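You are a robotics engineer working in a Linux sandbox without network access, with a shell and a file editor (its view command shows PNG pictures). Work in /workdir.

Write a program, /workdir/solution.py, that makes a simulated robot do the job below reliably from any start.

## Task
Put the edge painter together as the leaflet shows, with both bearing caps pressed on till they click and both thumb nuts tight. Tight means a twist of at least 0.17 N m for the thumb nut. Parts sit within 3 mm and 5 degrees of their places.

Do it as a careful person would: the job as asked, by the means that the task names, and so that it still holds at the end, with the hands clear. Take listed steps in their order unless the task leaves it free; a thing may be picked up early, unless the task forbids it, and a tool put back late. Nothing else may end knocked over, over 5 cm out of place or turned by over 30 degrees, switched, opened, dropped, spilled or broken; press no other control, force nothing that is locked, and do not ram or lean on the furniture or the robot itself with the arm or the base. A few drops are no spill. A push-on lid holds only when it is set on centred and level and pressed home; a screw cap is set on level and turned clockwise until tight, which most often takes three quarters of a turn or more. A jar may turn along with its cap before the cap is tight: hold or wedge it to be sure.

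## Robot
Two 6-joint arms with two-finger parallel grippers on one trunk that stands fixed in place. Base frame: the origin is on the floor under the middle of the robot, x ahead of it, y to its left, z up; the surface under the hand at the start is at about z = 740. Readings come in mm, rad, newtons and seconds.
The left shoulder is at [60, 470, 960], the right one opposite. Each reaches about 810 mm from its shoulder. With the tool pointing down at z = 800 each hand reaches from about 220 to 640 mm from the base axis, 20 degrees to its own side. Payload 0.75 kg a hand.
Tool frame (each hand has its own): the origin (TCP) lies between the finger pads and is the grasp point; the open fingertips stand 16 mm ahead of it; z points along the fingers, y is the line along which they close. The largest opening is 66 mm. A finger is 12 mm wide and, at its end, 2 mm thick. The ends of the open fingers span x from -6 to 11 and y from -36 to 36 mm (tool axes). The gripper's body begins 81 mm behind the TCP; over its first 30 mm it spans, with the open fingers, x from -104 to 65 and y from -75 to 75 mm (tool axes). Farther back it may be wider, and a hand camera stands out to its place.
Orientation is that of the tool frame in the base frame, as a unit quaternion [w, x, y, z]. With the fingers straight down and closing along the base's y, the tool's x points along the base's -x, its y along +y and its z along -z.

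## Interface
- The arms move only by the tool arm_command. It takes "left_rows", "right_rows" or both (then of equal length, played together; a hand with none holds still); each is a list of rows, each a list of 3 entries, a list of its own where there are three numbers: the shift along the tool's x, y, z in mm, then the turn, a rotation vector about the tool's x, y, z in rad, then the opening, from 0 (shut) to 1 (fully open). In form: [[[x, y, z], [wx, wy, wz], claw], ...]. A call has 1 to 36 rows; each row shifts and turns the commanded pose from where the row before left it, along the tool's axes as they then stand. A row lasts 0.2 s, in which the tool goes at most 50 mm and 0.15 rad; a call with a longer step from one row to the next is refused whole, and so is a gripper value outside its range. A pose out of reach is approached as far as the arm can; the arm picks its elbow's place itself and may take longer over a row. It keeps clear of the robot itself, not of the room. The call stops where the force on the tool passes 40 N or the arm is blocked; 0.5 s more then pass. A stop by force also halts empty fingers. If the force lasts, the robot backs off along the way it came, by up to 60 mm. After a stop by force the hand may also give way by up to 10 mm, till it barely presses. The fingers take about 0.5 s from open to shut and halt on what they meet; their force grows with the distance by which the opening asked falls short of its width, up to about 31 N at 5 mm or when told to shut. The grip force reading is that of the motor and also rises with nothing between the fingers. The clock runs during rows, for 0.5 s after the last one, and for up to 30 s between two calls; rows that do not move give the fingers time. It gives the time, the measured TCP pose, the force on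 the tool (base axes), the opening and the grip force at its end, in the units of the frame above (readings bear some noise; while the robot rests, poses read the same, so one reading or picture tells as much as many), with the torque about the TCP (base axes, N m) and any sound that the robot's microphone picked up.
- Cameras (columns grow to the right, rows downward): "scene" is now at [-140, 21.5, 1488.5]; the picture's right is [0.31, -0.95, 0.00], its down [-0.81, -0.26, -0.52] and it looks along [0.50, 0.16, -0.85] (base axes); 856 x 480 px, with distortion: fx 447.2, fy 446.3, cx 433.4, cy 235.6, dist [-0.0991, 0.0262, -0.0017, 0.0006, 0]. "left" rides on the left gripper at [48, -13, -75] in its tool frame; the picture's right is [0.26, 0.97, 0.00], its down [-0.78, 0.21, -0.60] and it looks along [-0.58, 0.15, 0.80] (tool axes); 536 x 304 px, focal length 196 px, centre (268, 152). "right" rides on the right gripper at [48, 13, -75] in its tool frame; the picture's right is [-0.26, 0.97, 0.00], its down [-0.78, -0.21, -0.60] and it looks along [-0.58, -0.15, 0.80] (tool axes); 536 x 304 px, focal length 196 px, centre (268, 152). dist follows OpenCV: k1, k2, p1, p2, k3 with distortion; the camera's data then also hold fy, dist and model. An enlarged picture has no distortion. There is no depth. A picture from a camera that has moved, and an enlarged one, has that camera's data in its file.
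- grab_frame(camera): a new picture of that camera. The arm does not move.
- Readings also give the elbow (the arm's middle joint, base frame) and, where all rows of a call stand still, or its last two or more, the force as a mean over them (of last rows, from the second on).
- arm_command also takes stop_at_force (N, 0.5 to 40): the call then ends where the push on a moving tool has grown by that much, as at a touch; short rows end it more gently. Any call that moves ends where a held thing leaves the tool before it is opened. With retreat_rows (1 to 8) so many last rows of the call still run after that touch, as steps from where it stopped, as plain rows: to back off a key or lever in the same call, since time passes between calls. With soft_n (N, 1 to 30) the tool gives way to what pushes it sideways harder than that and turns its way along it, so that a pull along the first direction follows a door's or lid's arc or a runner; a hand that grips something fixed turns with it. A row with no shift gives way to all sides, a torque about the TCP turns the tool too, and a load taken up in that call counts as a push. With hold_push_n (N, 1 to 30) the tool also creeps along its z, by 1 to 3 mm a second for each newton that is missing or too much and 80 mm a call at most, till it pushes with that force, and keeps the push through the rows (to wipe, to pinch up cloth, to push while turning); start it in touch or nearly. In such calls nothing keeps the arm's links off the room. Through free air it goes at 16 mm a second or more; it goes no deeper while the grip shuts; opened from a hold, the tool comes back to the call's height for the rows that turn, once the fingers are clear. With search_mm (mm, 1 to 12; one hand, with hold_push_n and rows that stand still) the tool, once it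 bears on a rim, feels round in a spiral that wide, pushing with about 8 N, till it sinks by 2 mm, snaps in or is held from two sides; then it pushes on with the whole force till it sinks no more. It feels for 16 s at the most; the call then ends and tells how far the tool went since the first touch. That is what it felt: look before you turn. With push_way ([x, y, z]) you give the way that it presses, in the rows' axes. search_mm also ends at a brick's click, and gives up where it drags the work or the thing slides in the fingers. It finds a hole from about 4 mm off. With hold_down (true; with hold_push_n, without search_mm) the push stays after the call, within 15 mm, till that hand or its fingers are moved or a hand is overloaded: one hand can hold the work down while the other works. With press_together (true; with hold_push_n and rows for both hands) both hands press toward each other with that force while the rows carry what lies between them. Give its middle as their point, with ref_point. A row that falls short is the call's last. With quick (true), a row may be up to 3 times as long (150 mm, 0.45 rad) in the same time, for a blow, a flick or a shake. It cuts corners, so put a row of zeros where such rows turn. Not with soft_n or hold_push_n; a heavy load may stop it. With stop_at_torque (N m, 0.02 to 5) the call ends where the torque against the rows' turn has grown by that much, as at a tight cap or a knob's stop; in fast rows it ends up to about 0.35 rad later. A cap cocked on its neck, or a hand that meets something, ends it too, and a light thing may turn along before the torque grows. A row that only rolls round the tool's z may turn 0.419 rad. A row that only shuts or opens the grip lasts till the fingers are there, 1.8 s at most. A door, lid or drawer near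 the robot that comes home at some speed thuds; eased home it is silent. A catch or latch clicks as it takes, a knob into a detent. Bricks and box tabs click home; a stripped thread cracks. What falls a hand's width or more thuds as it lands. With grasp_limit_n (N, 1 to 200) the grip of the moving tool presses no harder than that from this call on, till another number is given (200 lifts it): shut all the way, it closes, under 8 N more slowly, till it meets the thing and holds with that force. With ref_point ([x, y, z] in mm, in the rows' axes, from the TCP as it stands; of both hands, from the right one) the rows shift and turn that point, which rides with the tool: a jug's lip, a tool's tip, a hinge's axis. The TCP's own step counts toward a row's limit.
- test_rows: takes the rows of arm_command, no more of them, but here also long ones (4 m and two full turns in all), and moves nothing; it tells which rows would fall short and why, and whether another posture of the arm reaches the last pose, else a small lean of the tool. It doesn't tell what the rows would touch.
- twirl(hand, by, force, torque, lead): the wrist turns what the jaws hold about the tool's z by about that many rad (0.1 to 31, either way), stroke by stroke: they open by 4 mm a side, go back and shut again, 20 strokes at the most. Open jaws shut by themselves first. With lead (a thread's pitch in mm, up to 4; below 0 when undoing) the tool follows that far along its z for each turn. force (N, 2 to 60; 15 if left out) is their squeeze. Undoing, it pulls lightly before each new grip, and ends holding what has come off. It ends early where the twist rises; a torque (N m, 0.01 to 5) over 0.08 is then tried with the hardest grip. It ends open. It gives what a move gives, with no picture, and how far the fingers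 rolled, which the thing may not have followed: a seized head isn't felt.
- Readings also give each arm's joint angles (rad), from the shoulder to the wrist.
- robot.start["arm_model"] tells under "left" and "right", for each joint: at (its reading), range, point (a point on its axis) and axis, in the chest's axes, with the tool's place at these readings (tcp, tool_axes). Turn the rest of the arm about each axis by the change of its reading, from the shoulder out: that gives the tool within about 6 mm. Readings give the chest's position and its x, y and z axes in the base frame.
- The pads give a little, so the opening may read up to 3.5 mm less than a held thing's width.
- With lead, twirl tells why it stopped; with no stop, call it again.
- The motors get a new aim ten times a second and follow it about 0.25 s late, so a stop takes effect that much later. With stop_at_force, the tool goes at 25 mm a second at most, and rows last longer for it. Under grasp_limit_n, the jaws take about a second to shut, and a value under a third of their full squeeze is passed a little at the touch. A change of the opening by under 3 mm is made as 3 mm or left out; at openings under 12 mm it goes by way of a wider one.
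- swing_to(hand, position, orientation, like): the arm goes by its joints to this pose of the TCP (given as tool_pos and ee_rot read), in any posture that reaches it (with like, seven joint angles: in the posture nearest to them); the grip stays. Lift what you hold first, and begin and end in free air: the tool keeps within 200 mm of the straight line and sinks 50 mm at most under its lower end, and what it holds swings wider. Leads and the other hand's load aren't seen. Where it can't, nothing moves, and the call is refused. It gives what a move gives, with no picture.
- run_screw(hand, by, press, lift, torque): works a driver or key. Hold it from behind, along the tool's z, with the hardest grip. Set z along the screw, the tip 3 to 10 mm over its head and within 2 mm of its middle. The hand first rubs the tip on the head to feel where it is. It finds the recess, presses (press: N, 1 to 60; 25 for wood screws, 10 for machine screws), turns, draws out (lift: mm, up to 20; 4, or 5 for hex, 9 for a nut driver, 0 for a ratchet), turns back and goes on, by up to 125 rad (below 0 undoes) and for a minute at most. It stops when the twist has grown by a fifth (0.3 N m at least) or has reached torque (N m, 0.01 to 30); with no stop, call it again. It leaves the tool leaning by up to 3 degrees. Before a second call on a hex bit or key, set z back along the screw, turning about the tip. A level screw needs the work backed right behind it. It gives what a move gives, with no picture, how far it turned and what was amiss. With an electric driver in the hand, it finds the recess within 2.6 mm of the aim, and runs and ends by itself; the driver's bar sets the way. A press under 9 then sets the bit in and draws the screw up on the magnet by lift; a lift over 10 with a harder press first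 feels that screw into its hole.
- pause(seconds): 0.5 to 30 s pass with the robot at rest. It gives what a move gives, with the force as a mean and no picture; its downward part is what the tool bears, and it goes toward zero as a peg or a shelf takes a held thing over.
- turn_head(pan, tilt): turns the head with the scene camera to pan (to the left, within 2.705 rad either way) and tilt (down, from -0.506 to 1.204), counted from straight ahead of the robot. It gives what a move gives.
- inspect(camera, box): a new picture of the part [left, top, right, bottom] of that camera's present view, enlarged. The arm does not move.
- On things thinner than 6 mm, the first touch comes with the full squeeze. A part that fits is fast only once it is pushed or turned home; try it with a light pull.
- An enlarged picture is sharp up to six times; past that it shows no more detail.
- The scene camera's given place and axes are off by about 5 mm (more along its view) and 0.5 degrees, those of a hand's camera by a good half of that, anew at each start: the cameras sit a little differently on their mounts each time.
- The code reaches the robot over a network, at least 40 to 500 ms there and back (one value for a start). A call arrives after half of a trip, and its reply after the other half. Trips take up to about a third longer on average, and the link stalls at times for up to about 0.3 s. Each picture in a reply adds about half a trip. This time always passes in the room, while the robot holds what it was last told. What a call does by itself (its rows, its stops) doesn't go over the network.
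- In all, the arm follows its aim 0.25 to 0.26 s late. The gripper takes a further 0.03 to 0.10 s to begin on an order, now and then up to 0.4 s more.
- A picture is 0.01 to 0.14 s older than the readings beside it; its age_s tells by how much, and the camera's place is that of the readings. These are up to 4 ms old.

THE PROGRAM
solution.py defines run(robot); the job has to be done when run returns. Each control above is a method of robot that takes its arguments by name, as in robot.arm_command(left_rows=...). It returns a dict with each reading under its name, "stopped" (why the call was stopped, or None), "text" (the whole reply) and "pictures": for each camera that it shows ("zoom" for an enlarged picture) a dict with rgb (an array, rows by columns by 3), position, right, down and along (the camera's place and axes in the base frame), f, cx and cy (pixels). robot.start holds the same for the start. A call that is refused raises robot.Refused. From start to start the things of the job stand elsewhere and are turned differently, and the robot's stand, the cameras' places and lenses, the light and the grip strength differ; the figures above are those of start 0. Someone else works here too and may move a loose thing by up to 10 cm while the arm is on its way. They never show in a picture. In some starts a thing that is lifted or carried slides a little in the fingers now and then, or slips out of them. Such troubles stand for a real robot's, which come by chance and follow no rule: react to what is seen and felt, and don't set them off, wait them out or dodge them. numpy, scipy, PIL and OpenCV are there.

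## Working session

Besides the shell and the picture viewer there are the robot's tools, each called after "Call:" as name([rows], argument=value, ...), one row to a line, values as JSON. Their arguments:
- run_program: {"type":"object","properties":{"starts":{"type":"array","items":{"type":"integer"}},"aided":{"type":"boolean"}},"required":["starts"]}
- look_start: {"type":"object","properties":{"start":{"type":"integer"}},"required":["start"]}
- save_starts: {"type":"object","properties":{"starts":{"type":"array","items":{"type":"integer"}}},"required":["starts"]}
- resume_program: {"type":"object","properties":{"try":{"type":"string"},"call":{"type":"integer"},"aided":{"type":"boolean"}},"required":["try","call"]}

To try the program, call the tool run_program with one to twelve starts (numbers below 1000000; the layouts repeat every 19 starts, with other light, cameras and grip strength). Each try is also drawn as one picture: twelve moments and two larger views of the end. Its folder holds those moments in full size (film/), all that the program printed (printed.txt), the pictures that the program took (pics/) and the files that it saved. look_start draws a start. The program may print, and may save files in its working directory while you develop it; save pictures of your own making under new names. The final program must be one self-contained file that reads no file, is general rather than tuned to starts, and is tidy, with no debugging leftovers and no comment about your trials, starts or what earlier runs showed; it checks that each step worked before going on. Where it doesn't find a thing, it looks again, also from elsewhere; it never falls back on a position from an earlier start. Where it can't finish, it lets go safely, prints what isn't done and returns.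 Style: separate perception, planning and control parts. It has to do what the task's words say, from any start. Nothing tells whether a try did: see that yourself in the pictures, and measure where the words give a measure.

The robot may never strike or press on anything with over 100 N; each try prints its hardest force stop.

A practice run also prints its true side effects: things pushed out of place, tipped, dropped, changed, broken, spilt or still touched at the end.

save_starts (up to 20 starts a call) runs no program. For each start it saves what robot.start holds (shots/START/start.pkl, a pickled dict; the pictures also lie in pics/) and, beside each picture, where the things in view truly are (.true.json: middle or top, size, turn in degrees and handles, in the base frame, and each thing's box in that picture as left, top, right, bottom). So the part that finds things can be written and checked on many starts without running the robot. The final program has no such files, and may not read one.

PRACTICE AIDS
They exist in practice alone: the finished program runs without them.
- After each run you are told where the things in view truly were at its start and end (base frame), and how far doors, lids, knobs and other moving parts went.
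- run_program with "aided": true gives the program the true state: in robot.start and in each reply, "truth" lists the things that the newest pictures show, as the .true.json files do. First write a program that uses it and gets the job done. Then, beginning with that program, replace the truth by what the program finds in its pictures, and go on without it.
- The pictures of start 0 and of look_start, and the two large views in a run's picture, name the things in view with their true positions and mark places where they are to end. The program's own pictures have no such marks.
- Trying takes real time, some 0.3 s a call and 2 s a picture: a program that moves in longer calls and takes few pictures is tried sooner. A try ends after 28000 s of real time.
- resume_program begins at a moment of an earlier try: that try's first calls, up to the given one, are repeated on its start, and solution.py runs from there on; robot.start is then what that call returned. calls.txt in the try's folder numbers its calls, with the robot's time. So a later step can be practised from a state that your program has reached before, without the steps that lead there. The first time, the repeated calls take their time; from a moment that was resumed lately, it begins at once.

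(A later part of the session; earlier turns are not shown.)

```bash
cd /workdir && ls && wc -l src/* && cat mk.sh t.sh && cat src/a_geom.py src/b_kin.py
```

```text
__pycache__
data
dev
mj.py
mk.sh
mont.py
old
pics
r.sh
runs
shots
solution.py
src
start0
t.sh
v
    98 src/a_geom.py
    57 src/b_kin.py
   148 src/c_shape.py
   239 src/d_parts.py
   233 src/e_fit.py
    71 src/f_world.py
    67 src/g_calib.py
   116 src/g_find.py
   213 src/h_sight.py
   226 src/j_plan.py
   237 src/k_arm.py
   262 src/l_skills.py
   105 src/m_job.py
  2072 total
#!/bin/bash
cat src/[a-z]_*.py dev/truth.py dev/harness.py "$@" > solution.py; python3 -m py_compile solution.py
#!/bin/bash
cat src/[a-k]_*.py dev/truth.py "$@" > /tmp/run_$$.py; python3 /tmp/run_$$.py $ARGS
"""Assembles the edge painter with two soft arms that are guided by their hand cameras.

Lengths are in mm and angles in rad; a pose is a 4 x 4 matrix. The file has five parts: geometry,
models of the things, perception, planning and control; the job itself comes last.
"""
import contextlib
import itertools

import cv2
import numpy as np
from scipy.spatial import ConvexHull
from scipy.spatial.transform import Rotation

# ======================================================================== geometry

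DEG = np.pi / 180
EX, EY, EZ = np.eye(3)


def rot(vector):
    """Rotation matrix of a rotation vector."""
    return cv2.Rodrigues(np.asarray(vector, float))[0]


def rotvec(matrix):
    return Rotation.from_matrix(matrix[:3, :3]).as_rotvec()


def pose(position=(0, 0, 0), rotation=None):
    result = np.eye(4)
    result[:3, 3] = position
    if rotation is not None:
        result[:3, :3] = rotation
    return result


def poses(positions, rotations):
    result = np.zeros(rotations.shape[:-2] + (4, 4))
    result[..., :3, :3], result[..., :3, 3], result[..., 3, 3] = rotations, positions, 1
    return result


def turn(axis, angle):
    return pose(rotation=rot(axis * angle))


def shift(x=0.0, y=0.0, z=0.0):
    return pose((x, y, z))


def inv(p):
    return pose(-p[:3, :3].T @ p[:3, 3], p[:3, :3].T)


def apply(p, points):
    """The points as seen from outside the pose, or from outside each of many poses."""
    return np.asarray(points, float) @ np.swapaxes(p[..., :3, :3], -1, -2) + (p[..., None, :3, 3] if p.ndim > 2 else p[:3, 3])


def nudged(p, step):
    """The pose shifted by step[:3] and turned about its own origin by step[3:], in outer axes."""
    return pose(p[:3, 3] + step[:3], rot(step[3:]) @ p[:3, :3])


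def offset(p, reference):
    """The step for which nudged(reference, step) is p."""
    return np.r_[p[:3, 3] - reference[:3, 3], rotvec(p[:3, :3] @ reference[:3, :3].T)]


def spread(shifts, degrees, axes=np.eye(4)):
    """Covariance of a step, from its standard deviations along and about the axes of a pose."""
    both = np.kron(np.eye(2), axes[:3, :3])
    return both @ np.diag(np.r_[shifts * np.ones(3), degrees * np.full(3, DEG)] ** 2) @ both.T


def unit(v):
    return v / np.maximum(np.linalg.norm(v, axis=-1, keepdims=True), 1e-9)


def norm(v):
    return float(np.linalg.norm(v))


def heading(v):
    return float(np.arctan2(v[1], v[0]))


def angle_between(a, b):
    return float(np.arccos(np.clip(unit(a) @ unit(b), -1, 1)))


def corners(low, high):
    return np.array(list(itertools.product(*zip(low, high))), float)


def grid(low, high, step):
    """Points of the plane z = 0, in rows of equal y."""
    return np.stack(np.meshgrid(*(np.arange(a, b + 1e-6, step) for a, b in zip(low, high)), 0.0), -1)[:, :, 0]


class Linkage:
    """Kinematics of one arm. Its joints: base yaw, shoulder, elbow, forearm roll, wrist pitch, tool roll."""
    UPPER, CRANK, FORE, HAND = np.hypot(300, 60), np.arctan2(60, 300), 300.0, 200.0
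    LOW = np.array([-2.9, -1.7, 0.5, -1.9, 0.2, -2.98])
    HIGH = np.array([2.9, 1.185, 2.9, 1.9, 2.13, 2.98])

    def __init__(self, hand):
        self.side = 1.0 if hand == "left" else -1.0
        self.shoulder = np.array([60.0, 470.0 * self.side, 960.0])

    def _frames(self, q):
        """A point on each joint's axis, the axes, and the pose of the tool."""
        base = rot(-self.side * q[0] * EZ)
        fore = base @ rot((q[1] + q[2]) * EY)
        rolled = fore @ rot(-self.side * q[3] * EZ)
        tool = rolled @ rot(q[4] * EY) @ rot(-self.side * q[5] * EZ)
        elbow = self.shoulder + self.UPPER * (base @ rot((q[1] + self.CRANK) * EY))[:, 2]
        wrist = elbow + self.FORE * fore[:, 2]
        points = np.array([self.shoulder, self.shoulder, elbow, wrist, wrist, wrist])
        axes = np.array([-self.side * EZ, base[:, 1], base[:, 1], -self.side * fore[:, 2], rolled[:, 1], -self.side * tool[:, 2]])
        return points, axes, pose(wrist + self.HAND * tool[:, 2], tool)

    def tool(self, q):
        return self._frames(q)[2]

    def jacobian(self, q):
        points, axes, tool = self._frames(q)
        return np.hstack([np.cross(axes, tool[:3, 3] - points), axes]).T

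    def loads(self, q):
        """Roughly the torque (N m) that gravity puts on each joint."""
        points, axes, tool = self._frames(q)
        middles = (points[1:4] + np.vstack([points[2:4], tool[:3, 3]])) / 2
        torques = np.zeros(6)
        for weight, middle, carriers in zip((7.8, 7.8, 8.8), middles, (2, 3, 5)):
            lever = middle - points
            torques[:carriers] += 1e-3 * weight * (axes[:, 1] * lever[:, 0] - axes[:, 0] * lever[:, 1])[:carriers]
        return torques

    def joints(self, tools):
        """The joint angles for one or many poses of the tool, with the elbow up; NaN where the arm is too short."""
        x, y, z = np.moveaxis(tools[..., :3, 3] - self.HAND * tools[..., :3, 2] - self.shoulder, -1, 0)
        span, yaw, slope = np.sqrt(x * x + y * y + z * z), np.arctan2(y, x), np.arctan2(np.hypot(x, y), z)
        with np.errstate(invalid="ignore"):
            upper = slope - np.arccos((self.UPPER ** 2 + span ** 2 - self.FORE ** 2) / (2 * self.UPPER * span))
            fore = slope + np.arccos((self.FORE ** 2 + span ** 2 - self.UPPER ** 2) / (2 * self.FORE * span))
        cy, sy, cf, sf = np.cos(yaw), np.sin(yaw), np.cos(fore), np.sin(fore)
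        axes = np.array([[cy * cf, sy * cf, -sf], [-sy, cy, 0 * cy], [cy * sf, sy * sf, cf]])
        m = np.moveaxis(axes, (0, 1), (-2, -1)) @ tools[..., :3, :3]
        return np.stack([-self.side * yaw, upper - self.CRANK, fore - upper + self.CRANK,
                         -self.side * np.arctan2(m[..., 1, 2], m[..., 0, 2]), np.arccos(m[..., 2, 2].clip(-1, 1)),
                         -self.side * np.arctan2(m[..., 2, 1], -m[..., 2, 0])], -1)

    def allows(self, q, margin=0.0):
        return ((q > self.LOW + margin) & (q < self.HIGH - margin)).all(-1)
```

```bash
cd /workdir && cat src/k_arm.py
```

```text
# ======================================================================== control: one arm

class Arm:
    """One arm. Poses that it is given or tells are true ones, as far as its calibration knows.

    Each joint trails its command by a play that depends on the way it last moved. The arm learns these lags, and
    commands a joint that is to stay put to the middle of its play.
    """
    STIFFNESS = np.array([250.0, 165.0, 320.0, 150.0, 150.0, 50.0])
    SCATTER = np.array([0.8, 0.0, 3.0, 2.5, 2.8, 3.0]) * 1e-3

    def __init__(self, robot, world, hand):
        self.robot, self.world, self.hand = robot, world, hand
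        self.linkage = Linkage(hand)
        self.calibration = Calibration(self.linkage)
        self.q, self.aim, self.claw, self.gap, self.twist = None, None, 1.0, Gripper.WIDEST, 0.0
        self.load, self.hold, self.load_width = None, None, 0.0
        self.heard, self.calibrated = "", False
        self.lags, self.home = np.zeros((2, 6)), pose(self.linkage.shoulder + (270, 0, 90), rot(EY * np.pi))
        self._note(robot.start)
        self.given_mount = inv(self.linkage.tool(self.q)) @ Picture(robot.start["pictures"][hand]).camera
        self.mount, self.mount_covariance = self.given_mount, spread(3.5, 0.3)

    def _note(self, reply):
        w, *xyz = reply[self.hand + "_ee_rot"]
        self._note_tool(pose(reply[self.hand + "_tool_pos"], Rotation.from_quat([*xyz, w]).as_matrix()))
        self.gap = float(reply[self.hand + "_finger_gap"])
        self.twist = -float(self.linkage.tool(self.q)[:3, 2] @ reply[self.hand + "_wrist_torque"])
        self.heard += str(reply.get("heard") or "")

    def _note_tool(self, tool):
        q = self.linkage.joints(tool)
        if np.isfinite(q).all():
            self.calibration.fade(0.0 if self.q is None else norm(q - self.q))
            self.q = q

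    def note_camera(self, camera):
        self._note_tool(camera @ inv(self.given_mount))

    def tool(self):
        return self.calibration.tool(self.q)

    def joints(self, tool):
        q = self.calibration.joints(tool)
        if not self.linkage.allows(q, -0.04):
            raise Trouble("the arm can't reach a pose")
        return q

    def _command(self, q, way):
        """The command that brings each joint to q if it moves forward (way 1), backward (-1) or not at all (0)."""
        load = self.linkage.loads(q)[1]
        lags = self.lags + 1e-3 * np.array([[-3.3, 1.3 * load - 4, -3.3, -2.8, -6, -5], [2.9, 4 * load + 13, 15, 4, 4, 3]])
        return q - (lags[0] * (1 + way) + lags[1] * (1 - way)) / 2

    def _learn(self, wanted, way):
        miss = (self.q - wanted).clip(-0.008, 0.008) * (0.4, 0.6, 0.4, 0.25, 0.25, 0.25)
        self.lags = (self.lags + miss * np.array([way > 0.9, way < -0.9])).clip(-0.015, 0.015)

    def jump(self, q):
        """Goes by the joints. This also makes the command known again after the robot has changed it."""
        command = self._command(q, np.zeros(6))
        aim = self.linkage.tool(command)
        x, y, z, w = Rotation.from_matrix(aim[:3, :3]).as_quat().tolist()
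        try:
            reply = self.robot.swing_to(hand=self.hand, position=aim[:3, 3].tolist(), orientation=[w, x, y, z],
                                        like=np.insert(command, 2, 0).tolist())
        except self.robot.Refused:
            self.aim = self.linkage.tool(self.q) if self.aim is None else self.aim
            return
        self._note(reply)
        self.aim = self.linkage.tool(self.q) if reply["stopped"] else aim

    def _play(self, aims, rest, **options):
        """Commands the poses in turn, a row each, and some rows that stand still. Tells why the robot stopped, if it did."""
        steps = [inv(before) @ after for before, after in zip([self.aim] + aims, aims)]
        rows = [[step[:3, 3].tolist(), rotvec(step).tolist(), self.claw] for step in steps + [np.eye(4)] * rest]
        for first in range(0, len(rows), 36):
            try:
                reply = self.robot.arm_command(**{self.hand + "_rows": rows[first:first + 36]}, **options)
                self._note(reply)
            except self.robot.Refused as refusal:
                reply = {"stopped": str(refusal)}
            if reply["stopped"]:
                self.aim = self.linkage.tool(self.q)
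                self.jump(self.q)
                return reply["stopped"]
        self.aim = aims[-1] if aims else self.aim

    def _send(self, commands, pace, rest=1):
        """Leads the command through joint angles, by at most pace mm a row."""
        aims = [self.aim]
        for command in commands:
            start, step = aims[-1], offset(self.linkage.tool(command), aims[-1])
            count = int(max(norm(step[:3]) / pace, norm(step[3:]) / 0.14)) + 1
            aims += [nudged(start, step * (k + 1) / count) for k in range(count)]
        reason = self._play(aims[1:], rest)
        if self.load is not None and self.gap < self.load_width - 5:
            name, self.load.held, self.load = self.load.kind.name, False, None
            raise Trouble("the %s slipped out of the fingers" % name)
        if reason:
            raise Trouble(reason)

    def _follow(self, path, pace, free=True):
        """Goes through joint readings."""
        steps = np.diff([self.q, *path], axis=0)
        ways = np.tanh(steps * len(path) / 0.003)
        commands = [self._command(q, way) for q, way in zip(path, ways)]
        if norm(offset(self.linkage.tool(self._command(self.q, ways[0])), self.aim)[:3]) > pace:
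            self._send([self._command(self.q, 0.8 * ways[0])], 40, 0)
        self._send(commands, pace)
        if free:
            self._learn(path[-1], ways[-1])

    def _line(self, tool):
        start = self.tool()
        step = offset(tool, start)
        count = int(max(norm(step[:3]) / 15, norm(step[3:]) / 0.1)) + 1
        return [self.joints(nudged(start, step * (k + 1) / count)) for k in range(count)]

    def slide(self, tool, pace=18.0, free=True):
        """Goes straight to a pose."""
        self._follow(self._line(tool), pace, free)

    def drag(self, tool):
        """Goes straight to a pose with a thing that rubs on the table."""
        self._send([self._command(q, np.zeros(6)) for q in self._line(tool)], 5.0, 2)

    def _skin(self):
        points = Gripper.shape(Gripper.WIDEST).skin
        return points if self.load is None else np.vstack([points, apply(self.hold, self.load.kind.shape.skin)])

    def _raised(self, q):
        """The posture lifted till hand and load are above all things, and drawn in as far as that needs."""
        tool, skin = self.calibration.tool(q), self._skin()
        lift = max(World.ABOVE_ALL - apply(tool, skin)[:, 2].min(), 0)
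        inward = unit((self.linkage.shoulder - tool[:3, 3]) * (1, 1, 0))
        for pull in range(0, 120, 5):
            place = pose(lift * EZ + pull * inward) @ tool
            raised = self.calibration.joints(place)
            if self.linkage.allows(raised, -0.04) and (self.world.mat is None or self.world.room(apply(place, skin)).min() > 8):
                return raised
        return q

    def travel(self, tool):
        """Goes over all things to a pose."""
        goal = self.joints(tool)
        first, last = self._raised(self.q), self._raised(goal)
        count = int(np.abs(last - first).max() / 0.12) + 1
        path = [self._raised(first + (last - first) * k / count) for k in range(count + 1)]
        path = [q for q in path if min(norm(q - self.q), norm(q - goal)) > 0.01]
        self._follow(path + [goal], 48.0 if self.load is None else 35.0)

    @property
    def parked(self):
        return self.aim is not None and norm(self.tool()[:3, 3] - self.home[:3, 3]) < 40

    def park(self):
        """Goes to rest at its own side, out of the scene camera's view."""
        if not self.parked:
            if self.aim is not None:
                self.travel(self.home)
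            self.jump(self.joints(self.home))

    def _lowered(self, q, height):
        """The posture in which the shoulder alone has brought the tool to a height."""
        q = q.copy()
        for _ in range(2):
            q[1] += (height - self.calibration.tool(q)[2, 3]) / self.linkage.jacobian(q)[2, 1]
        return q

    def poise(self, tool, above, pace=12.0):
        """Goes to where the shoulder alone still has to lower the tool by some mm to reach the pose."""
        self.slide(self.calibration.tool(self._lowered(self.joints(tool), tool[2, 3] + above)), pace)

    def line_up(self, tool, size, tolerance):
        """Trims the other joints till lowering the shoulder would meet the pose; size is that of the thing in hand."""
        weights = np.diag([1, 1, 1, 12 + 0.2 * size, 12 + 0.2 * size, size])
        for attempt in range(13):
            landing = self._lowered(self.q, tool[2, 3])
            error = weights @ offset(tool @ shift(z=12), self.calibration.tool(landing) @ shift(z=12))
            if norm(error) < tolerance * (1 + 0.08 * attempt) or attempt == 12:
                return norm(error)
            jacobian = weights @ self.linkage.jacobian(landing)
            reach = np.linalg.norm(jacobian - np.outer(jacobian[:, 1], jacobian[2] / jacobian[2, 1]), axis=0)
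            options = []
            for used in list(itertools.product((0, 1), (1,), (0, 1), (0, 1), (0, 1), (0, 1)))[1:]:
                step = np.linalg.lstsq(jacobian * used, error, rcond=None)[0]
                options.append((norm(jacobian @ step - error) ** 2 + 0.4 * norm(self.SCATTER * reach * used) ** 2, step * used))
            step = min(options, key=lambda option: option[0])[1] * (1, 0, 1, 1, 1, 1)
            wanted, way = self.q + 0.85 * step, np.sign(step)
            self._send([self._command(wanted, way + (0, 0.25 * (-1) ** attempt, 0, 0, 0, 0))], 40, 0)
            self._learn(wanted, way)

    def lower(self, height, pace=5.0):
        """Lowers the tool with the shoulder alone. Tells how far above the height it has come to rest."""
        way, start, aim = np.array([0, 1.0, 0, 0, 0, 0]), self.q, height
        self._send([self._command(start, 0.8 * way)], 40, 0)
        for _ in range(3):
            self._send([self._command(self._lowered(start, aim), way)], pace)
            short = self.tool()[2, 3] - height
            if short < 0.7:
                break
            aim -= min(0.9 * short, 3.5)
        return short

    def press(self, force, pace=5.0):
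        """Bears down from a touch with about this force."""
        torques = self.linkage.jacobian(self.q)[2] * -1e-3 * force
        self._send([self._command(self.q, np.zeros(6)) + torques / self.STIFFNESS], pace, 3)

    def relax(self):
        self._send([self._command(self.q, np.zeros(6))], 20, 0)

    def roll(self, angle, aside=0.0, pace=0.148, rest=0, **options):
        """Turns the hand about a line along the fingers, aside of the TCP toward its x. Tells whether it was stopped."""
        count = int(abs(angle) / pace) + 1
        aims = [self.aim @ shift(aside) @ turn(EZ, angle * (k + 1) / count) @ shift(-aside) for k in range(count)]
        return self._play(aims, rest, **options) is not None

    def open_to(self, gap):
        self.claw = float(np.clip(gap / Gripper.WIDEST, 0, 1))
        self._send([], 1, 2)

    def shut_on(self, width):
        """Shuts the fingers, and tells whether they hold something of that width."""
        self.open_to(0)
        return -4.5 < self.gap - width < 2

    def take(self, thing, width, hold):
        self.load, self.load_width, self.hold, thing.held = thing, width, hold, True

    def release(self, gap):
        if self.load is not None:
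            self.load.held, self.load = False, None
        self.open_to(gap)
```

```bash
cd /workdir && cat src/l_skills.py
```

```text
# ======================================================================== control: skills

class Skills:
    """What the hands can do. One arm works at a time, while the other is parked."""
    SEATED = 2.6  # the height over its seat above which a part has not gone in
    HOLE_SHADE = 0.85
    STROKE, NUT_GAP, NUT_DEPTH, TIGHT = 5.3, 31.0, 4.5, 0.34

    def __init__(self, robot, world):
        self.world = world
        self.arms = [Arm(robot, world, hand) for hand in ("left", "right")]
        self.sight, self.planner = Sight(robot, world), Planner(world, self.arms)

    def park(self, but=None):
        for arm in self.arms:
            if arm is not but:
                arm.park()

    def _go(self, arm, tool, gap=None):
        self.park(but=arm)
        if arm.load is None:
            arm.claw = (gap or Gripper.WIDEST) / Gripper.WIDEST
        arm.travel(tool)

    def withdraw(self):
        """Backs the arms out of whatever they were doing. What they carry stays in the fingers."""
        for arm in self.arms:
            if arm.aim is not None and not arm.parked:
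                if arm.load is None and arm.gap > 5:
                    arm.open_to(arm.gap + 5)
                with contextlib.suppress(Trouble):
                    arm.slide(arm.tool() @ shift(z=-30) if arm.load is None else shift(z=30) @ arm.tool(), free=False)

    def calibrate(self, arm):
        """Finds the camera's place on the hand, and from a few views of the mat how the arm truly stands."""
        for count in range(4):
            self._go(arm, self.planner.calibration_view(arm, count == 0))
            for gap in (30, Gripper.WIDEST) * (count < 2):
                arm.open_to(gap)
                self.sight.find_mount(arm)
            self.sight.look(arm, apply(arm.tool() @ arm.mount, corners((-60, -40, 200), (60, 40, 200))))
        arm.calibrated = True

    def _view(self, thing, point, distance, facing=EZ):
        """Brings a free hand's camera to look at a point; gives its arm, or None if no hand gets there."""
        arm, tool, _ = self.planner.view(thing, point, distance, facing)
        if arm:
            self._go(arm, tool)
        return arm

    def sweep(self):
        """Searches the workplace with the hands' cameras till no thing is lost."""
        for y, x in itertools.product((0, -140, 140, -280, 260), (-160, -20, 120)):
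            point = apply(self.world.mat, (x, y, 0))
            arm = self.world.lost() and self._view(None, point, 260)
            if arm:
                with contextlib.suppress(Trouble):
                    self.sight.look(arm, point + corners((-70, -70, 0), (70, 70, 0)))
                    self.sight.seek_nearby()

    def examine(self, thing):
        """Makes sure on which side a thing lies, and which way a cap's holes face."""
        point, sides = thing.pose[:3, 3], [unit(side * thing.pose[:3, 2] + 0.3 * EZ) for side in (1, -1)]
        facing = min(sides, key=lambda side: self.planner.view(thing, point, 200, side)[2]) if thing.kind is CAP else EZ
        arm = self._view(thing, point, 200, facing)
        if arm is None:
            raise Trouble("no camera gets a view of the " + thing.kind.name)
        self.sight.rest_of(arm, thing)
        if thing.kind is CAP:
            flips = [UPRIGHT, OVERTURNED]
            shades = [self.sight.hole_shade(thing.pose @ flip) for flip in flips]
            for k, flip in enumerate(flips):
                face = -(thing.pose @ flip)[:3, 2]
                if shades[k] is None and (shades[1 - k] or 1) > self.HOLE_SHADE and face[2] > -0.5:
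                    self.sight.look_at(self._view(thing, point, 200, unit(face + 0.3 * EZ)) or arm, thing)
                    shades[k] = self.sight.hole_shade(thing.pose @ flip)
            thing.pose = thing.pose @ flips[np.argmin([shade or self.HOLE_SHADE for shade in shades])]
        thing.examined = True

    def _take_hold(self, move):
        arm, thing = move.arm, move.thing
        self._go(arm, move.taking(thing.pose) @ shift(z=-50), move.wide)
        self.sight.look_at(arm, thing)
        arm.poise(move.taking(thing.pose), 4.0)
        self.sight.look_at(arm, thing)
        target, planned = move.taking(thing.pose), inv(move.grip)
        arm.line_up(target, 10, 0.9)
        arm.lower(target[2, 3])
        note("at grip", thing.kind.name, offset(arm.tool(), target))
        if not arm.shut_on(move.width):
            raise Trouble("the fingers missed the " + thing.kind.name)
        miss = offset(inv(arm.tool()) @ target @ planned, planned)
        arm.take(thing, move.width, nudged(planned, miss * (1, 0, 1, 0, 1, 0)))
        arm.heard = ""

    def _let_go(self, move):
        move.arm.release(move.narrow)
        move.arm.slide(move.arm.tool() @ shift(z=-35))

    def transfer(self, move):
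        """Takes a thing, unless it is in the hand already, and brings it to the move's goal."""
        arm = move.arm
        if arm.load is None:
            self._take_hold(move)
            self.sight.watch_load(arm)
            arm.slide(shift(z=35) @ arm.tool(), free=False)
        if move.seat is None:
            self._set_down(move)
        else:
            self._insert(move)

    def _set_down(self, move):
        arm, thing = move.arm, move.thing
        self._go(arm, shift(z=22) @ move.goal @ inv(arm.hold))
        with contextlib.suppress(Trouble):
            self.sight.watch_load(arm)
        if arm.load is None:
            raise Trouble("the %s is gone from the fingers" % thing.kind.name)
        target = move.goal @ inv(arm.hold)
        arm.poise(target, 4.0)
        arm.line_up(target, 10, 1.5)
        arm.lower(target[2, 3] - 1.2)
        note("release", offset(arm.tool(), target))
        thing.put(move.goal, 2, 2)
        self._let_go(move)
        self.sight.look_at(arm, thing)
        note("put down", offset(thing.pose, move.goal))

    def drag(self, move):
        """Slides the frame over the table, since it is too heavy to lift."""
        arm, frame = move.arm, move.thing
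        self._take_hold(move)
        try:
            arm.drag(move.goal @ inv(frame.pose) @ arm.tool())
            arm.relax()
        finally:
            step = offset(arm.tool() @ arm.hold, frame.pose)
            frame.put(nudged(frame.pose, step * (1, 1, 0, 0, 0, 1)), 2, 2)
            self._let_go(move)
        self.sight.look_at(arm, frame)
        note("dragged", offset(frame.pose, move.goal))

    def _insert(self, move):
        """Lines the thing in hand up with its seat and lowers it home; tries again from wherever it catches."""
        arm, thing, frame = move.arm, move.thing, self.world.frame
        level, end = ENTRY[thing.kind], REST_HEIGHT.get(thing.kind, 0.0)

        def tool(height):
            return shift(z=height) @ frame.pose @ move.seat @ inv(arm.hold)

        def height():
            return arm.tool()[2, 3] - tool(0)[2, 3]

        def watch():
            self.sight.watch_load(arm)
            self.sight.confirm(frame)

        self._go(arm, tool(level + 22))
        watch()
        for attempt in range(5):
            aside = pose(0.7 * (attempt > 1) * rot(EZ * 2.1 * attempt)[0])
            arm.poise(tool(level - 1), 5.0)
            watch()
            note("lined up", arm.line_up(aside @ tool(level - 1), thing.kind.radius, 0.45))
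            if arm.lower(tool(level - 4)[2, 3]) < self.SEATED:
                note("entered", offset(arm.tool(), tool(level - 4)))
                arm.slide(tool(end - 1.5), 5.0, False)
                arm.press(4)
            level = height()
            note("down", thing.kind.name, offset(arm.tool(), tool(end)))
            if level < end + self.SEATED and (thing.kind is not CAP or self._click(arm, height)):
                break
            level = np.clip(level, end + 4, ENTRY[thing.kind])
        else:
            raise Trouble("the %s does not go into its place" % thing.kind.name)
        arm.relax()
        thing.seat = shift(z=end * (thing.kind is NUT)) @ move.seat
        self._let_go(move)

    @staticmethod
    def _click(arm, height):
        """Presses the cap in hand harder and harder till it clicks."""
        for force in (18, 26, 34):
            if "snap" not in arm.heard:
                arm.press(force)
                note("pressed", force, height(), arm.heard)
        return "snap" in arm.heard

    def check_seat(self, thing):
        """Looks whether a thing sits on its seat, also from elsewhere. If it does not, it counts as loose or lost."""
        frame, arm = self.world.frame, next((arm for arm in self.arms if not arm.parked), None)
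        for side in range(3):
            if side or arm is None:
                arm = self._view(frame, (frame.pose @ thing.seat)[:3, 3], 160, unit(EZ + rot(EZ * 2.1 * side)[0] * 0.6))
            place = arm and self.sight.seat_error(arm, thing)
            if place is not None and thing.kind.sits(place, thing.seat):
                if thing.kind is TROUGH:
                    thing.seat = shift(np.clip(place[0, 3], -1, 1) - thing.seat[0, 3]) @ thing.seat
                return
        thing.seat, thing.done = None, False
        thing.pose, thing.covariance = None if place is None else frame.pose @ place, spread(1.5, 2.5)
        raise Trouble("the %s does not sit in its place" % thing.kind.name)

    def _over_nut(self, arm, nut, aside, roll):
        """The pose in which the upright hand holds a nut, aside of its TCP, with its last joint at the reading roll."""
        centre = (self.world.frame.pose @ nut.seat)[:3, 3]
        return upright(arm, centre + (Gripper.TIP[2] - self.NUT_DEPTH) * EZ, roll) @ shift(-aside)

    def _grip_nut(self, arm, nut, aside, roll):
        """Turns the open hand back, measures the nut's height and takes hold of it anew. Gives that height over its seat."""
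        side, home = arm.linkage.side, SEATS[NUT][0][2, 3]
        arm.open_to(self.NUT_GAP)
        arm.roll(side * (arm.q[5] - roll), pace=0.4, rest=1)
        place = self.sight.seat_error(arm, nut)
        if place is not None:
            nut.seat = shift(z=np.clip(place[2, 3], home, home + THREAD_LENGTH + 1) - nut.seat[2, 3]) @ nut.seat
        target = self._over_nut(arm, nut, aside, roll)
        if not -1.5 < arm.tool()[2, 3] - target[2, 3] < 5:
            arm.poise(target, 3.0)
        arm.line_up(target, 8, 0.9)
        if arm.tool()[2, 3] > target[2, 3] + 1:
            arm.lower(target[2, 3])
        arm.relax()
        note("at nut", offset(arm.tool(), target), nut.seat[2, 3] - home)
        if not arm.shut_on(NUT.widths[0]):
            raise Trouble("the fingers missed the thumb nut on its stud")
        return nut.seat[2, 3] - home

    def _tighten(self, arm, aside):
        """Turns the nut in the fingers in small steps, and tells whether the twist has become high enough."""
        twists = [0.0] * 3
        for step in range(40):
            arm.roll(0.05, aside, rest=1)
            twists.append(arm.twist)
            if np.mean(twists[-3:]) > self.TIGHT or (step > 12 and np.mean(twists[-6:]) < 0.12):
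                break
        note("twists", np.array(twists[3:]), arm.gap)
        return np.convolve(twists, np.ones(4) / 4).max() > 0.26

    def screw(self, nut):
        """Runs a nut down its stud stroke by stroke, and tightens it."""
        arm = self.planner.turner((self.world.frame.pose @ nut.seat)[:3, 3])
        start, resists = arm.linkage.side * self.STROKE / 2, False
        above = self._over_nut(arm, nut, 2.0, start)
        self._go(arm, shift(z=25) @ above, self.NUT_GAP)
        self.sight.look_at(arm, self.world.frame)
        arm.poise(self._over_nut(arm, nut, 2.0, start), 3.0)
        for _ in range(14):
            height = self._grip_nut(arm, nut, 3.5 if resists else 2.0, start)
            if resists and self._tighten(arm, 3.5):
                break
            resists = not resists and arm.roll(self.STROKE, 2.0, stop_at_torque=0.15)
            note("stroke", resists, arm.q[5], arm.twist, arm.gap)
            nut.seat = shift(z=-min(height, 0.0 if resists else THREAD_PITCH * self.STROKE / (2 * np.pi))) @ nut.seat
        else:
            raise Trouble("the thumb nut does not get tight")
        arm.open_to(self.NUT_GAP)
        arm.slide(arm.tool() @ shift(z=-30))
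        if height > 2:
            raise Trouble("the thumb nut jams above the deck")
```

```bash
cd /workdir && cat src/m_job.py
```

```text
# ======================================================================== the job

class Job:
    """The leaflet's steps in their order. After any trouble the arms back out, and the step begins anew with a look round."""
    HEAD_POSES = ((0.0, 0.85), (0.15, 0.95), (-0.15, 0.75))
    PATIENCE = 8

    def __init__(self, robot):
        self.robot, self.world = robot, World()
        self.skills = Skills(robot, self.world)
        self.sight, self.planner = self.skills.sight, self.skills.planner
        world = self.world
        self.parts = [world.trough, world.wiper, world.roller, *world.caps, world.deck, *world.nuts]
        self.head_poses = itertools.cycle(self.HEAD_POSES)

    def _persist(self, step, thing):
        """Repeats a step till it has worked."""
        while True:
            try:
                return step(thing)
            except Trouble as trouble:
                thing.failures += 1
                print("Trying again:", trouble)
                note("TROUBLE", trouble)
                if thing.failures >= self.PATIENCE:
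                    raise
                with contextlib.suppress(Trouble):
                    self.skills.withdraw()

    def _look_round(self, needed):
        """Brings the world up to date, and makes sure that the needed things are found."""
        self.skills.park()
        if self.world.mat is None:
            pan, tilt = next(self.head_poses)
            self.robot.turn_head(pan=pan, tilt=tilt)
        self.sight.survey()
        for arm in self.skills.arms:
            if not arm.calibrated:
                self.skills.calibrate(arm)
        if any(thing in needed for thing in self.world.lost()):
            self.skills.sweep()
        for thing in self.world.lost():
            if thing in needed:
                raise Trouble("the %s is nowhere to be seen" % thing.kind.name)

    def _bring_frame(self):
        """Clears the frame's way and drags it to where the arms can build on it."""
        for _ in range(8):
            move, path, in_way = self.planner.drag()
            if move is None:
                return
            if not in_way:
                self.skills.drag(move)
            elif in_way[0].examined:
                self.skills.transfer(self.planner.next_move(in_way[0], False, path))
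            else:
                self.skills.examine(in_way[0])

    def _prepare(self, frame):
        self._look_round(self.world.things if frame.failures < 2 else [frame])
        self._bring_frame()

    def _install(self, thing):
        self._look_round([self.world.frame, thing])
        if thing.held:
            self.skills.transfer(self.planner.next_move(thing, direct=thing.failures % 2 == 1))
        for _ in range(6):
            if thing.seat is None:
                if not thing.examined:
                    self.skills.examine(thing)
                self.skills.transfer(self.planner.next_move(thing))
        if thing.seat is None:
            raise Trouble("the %s does not get to its place" % thing.kind.name)
        self.skills.check_seat(thing)
        if thing.kind is NUT:
            self.skills.screw(thing)
        thing.done = True

    def assemble(self):
        self._persist(self._prepare, self.world.frame)
        for thing in self.parts:
            self._persist(self._install, thing)

    def leave(self):
        """Puts down what a hand still holds, and takes the hands clear."""
        with contextlib.suppress(Trouble):
            self.skills.withdraw()
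            for arm in self.skills.arms:
                if arm.load is not None:
                    self.skills.transfer(self.planner.next_move(arm.load, direct=False))
        with contextlib.suppress(Trouble):
            self.skills.park()


def run(robot):
    job = Job(robot)
    try:
        job.assemble()
    except Trouble as trouble:
        print("Giving up:", trouble)
    job.leave()
    missing = [thing.kind.name for thing in job.parts if not thing.done]
    print("Not done: " + ", ".join(missing) if missing else "The edge painter is put together.")
```

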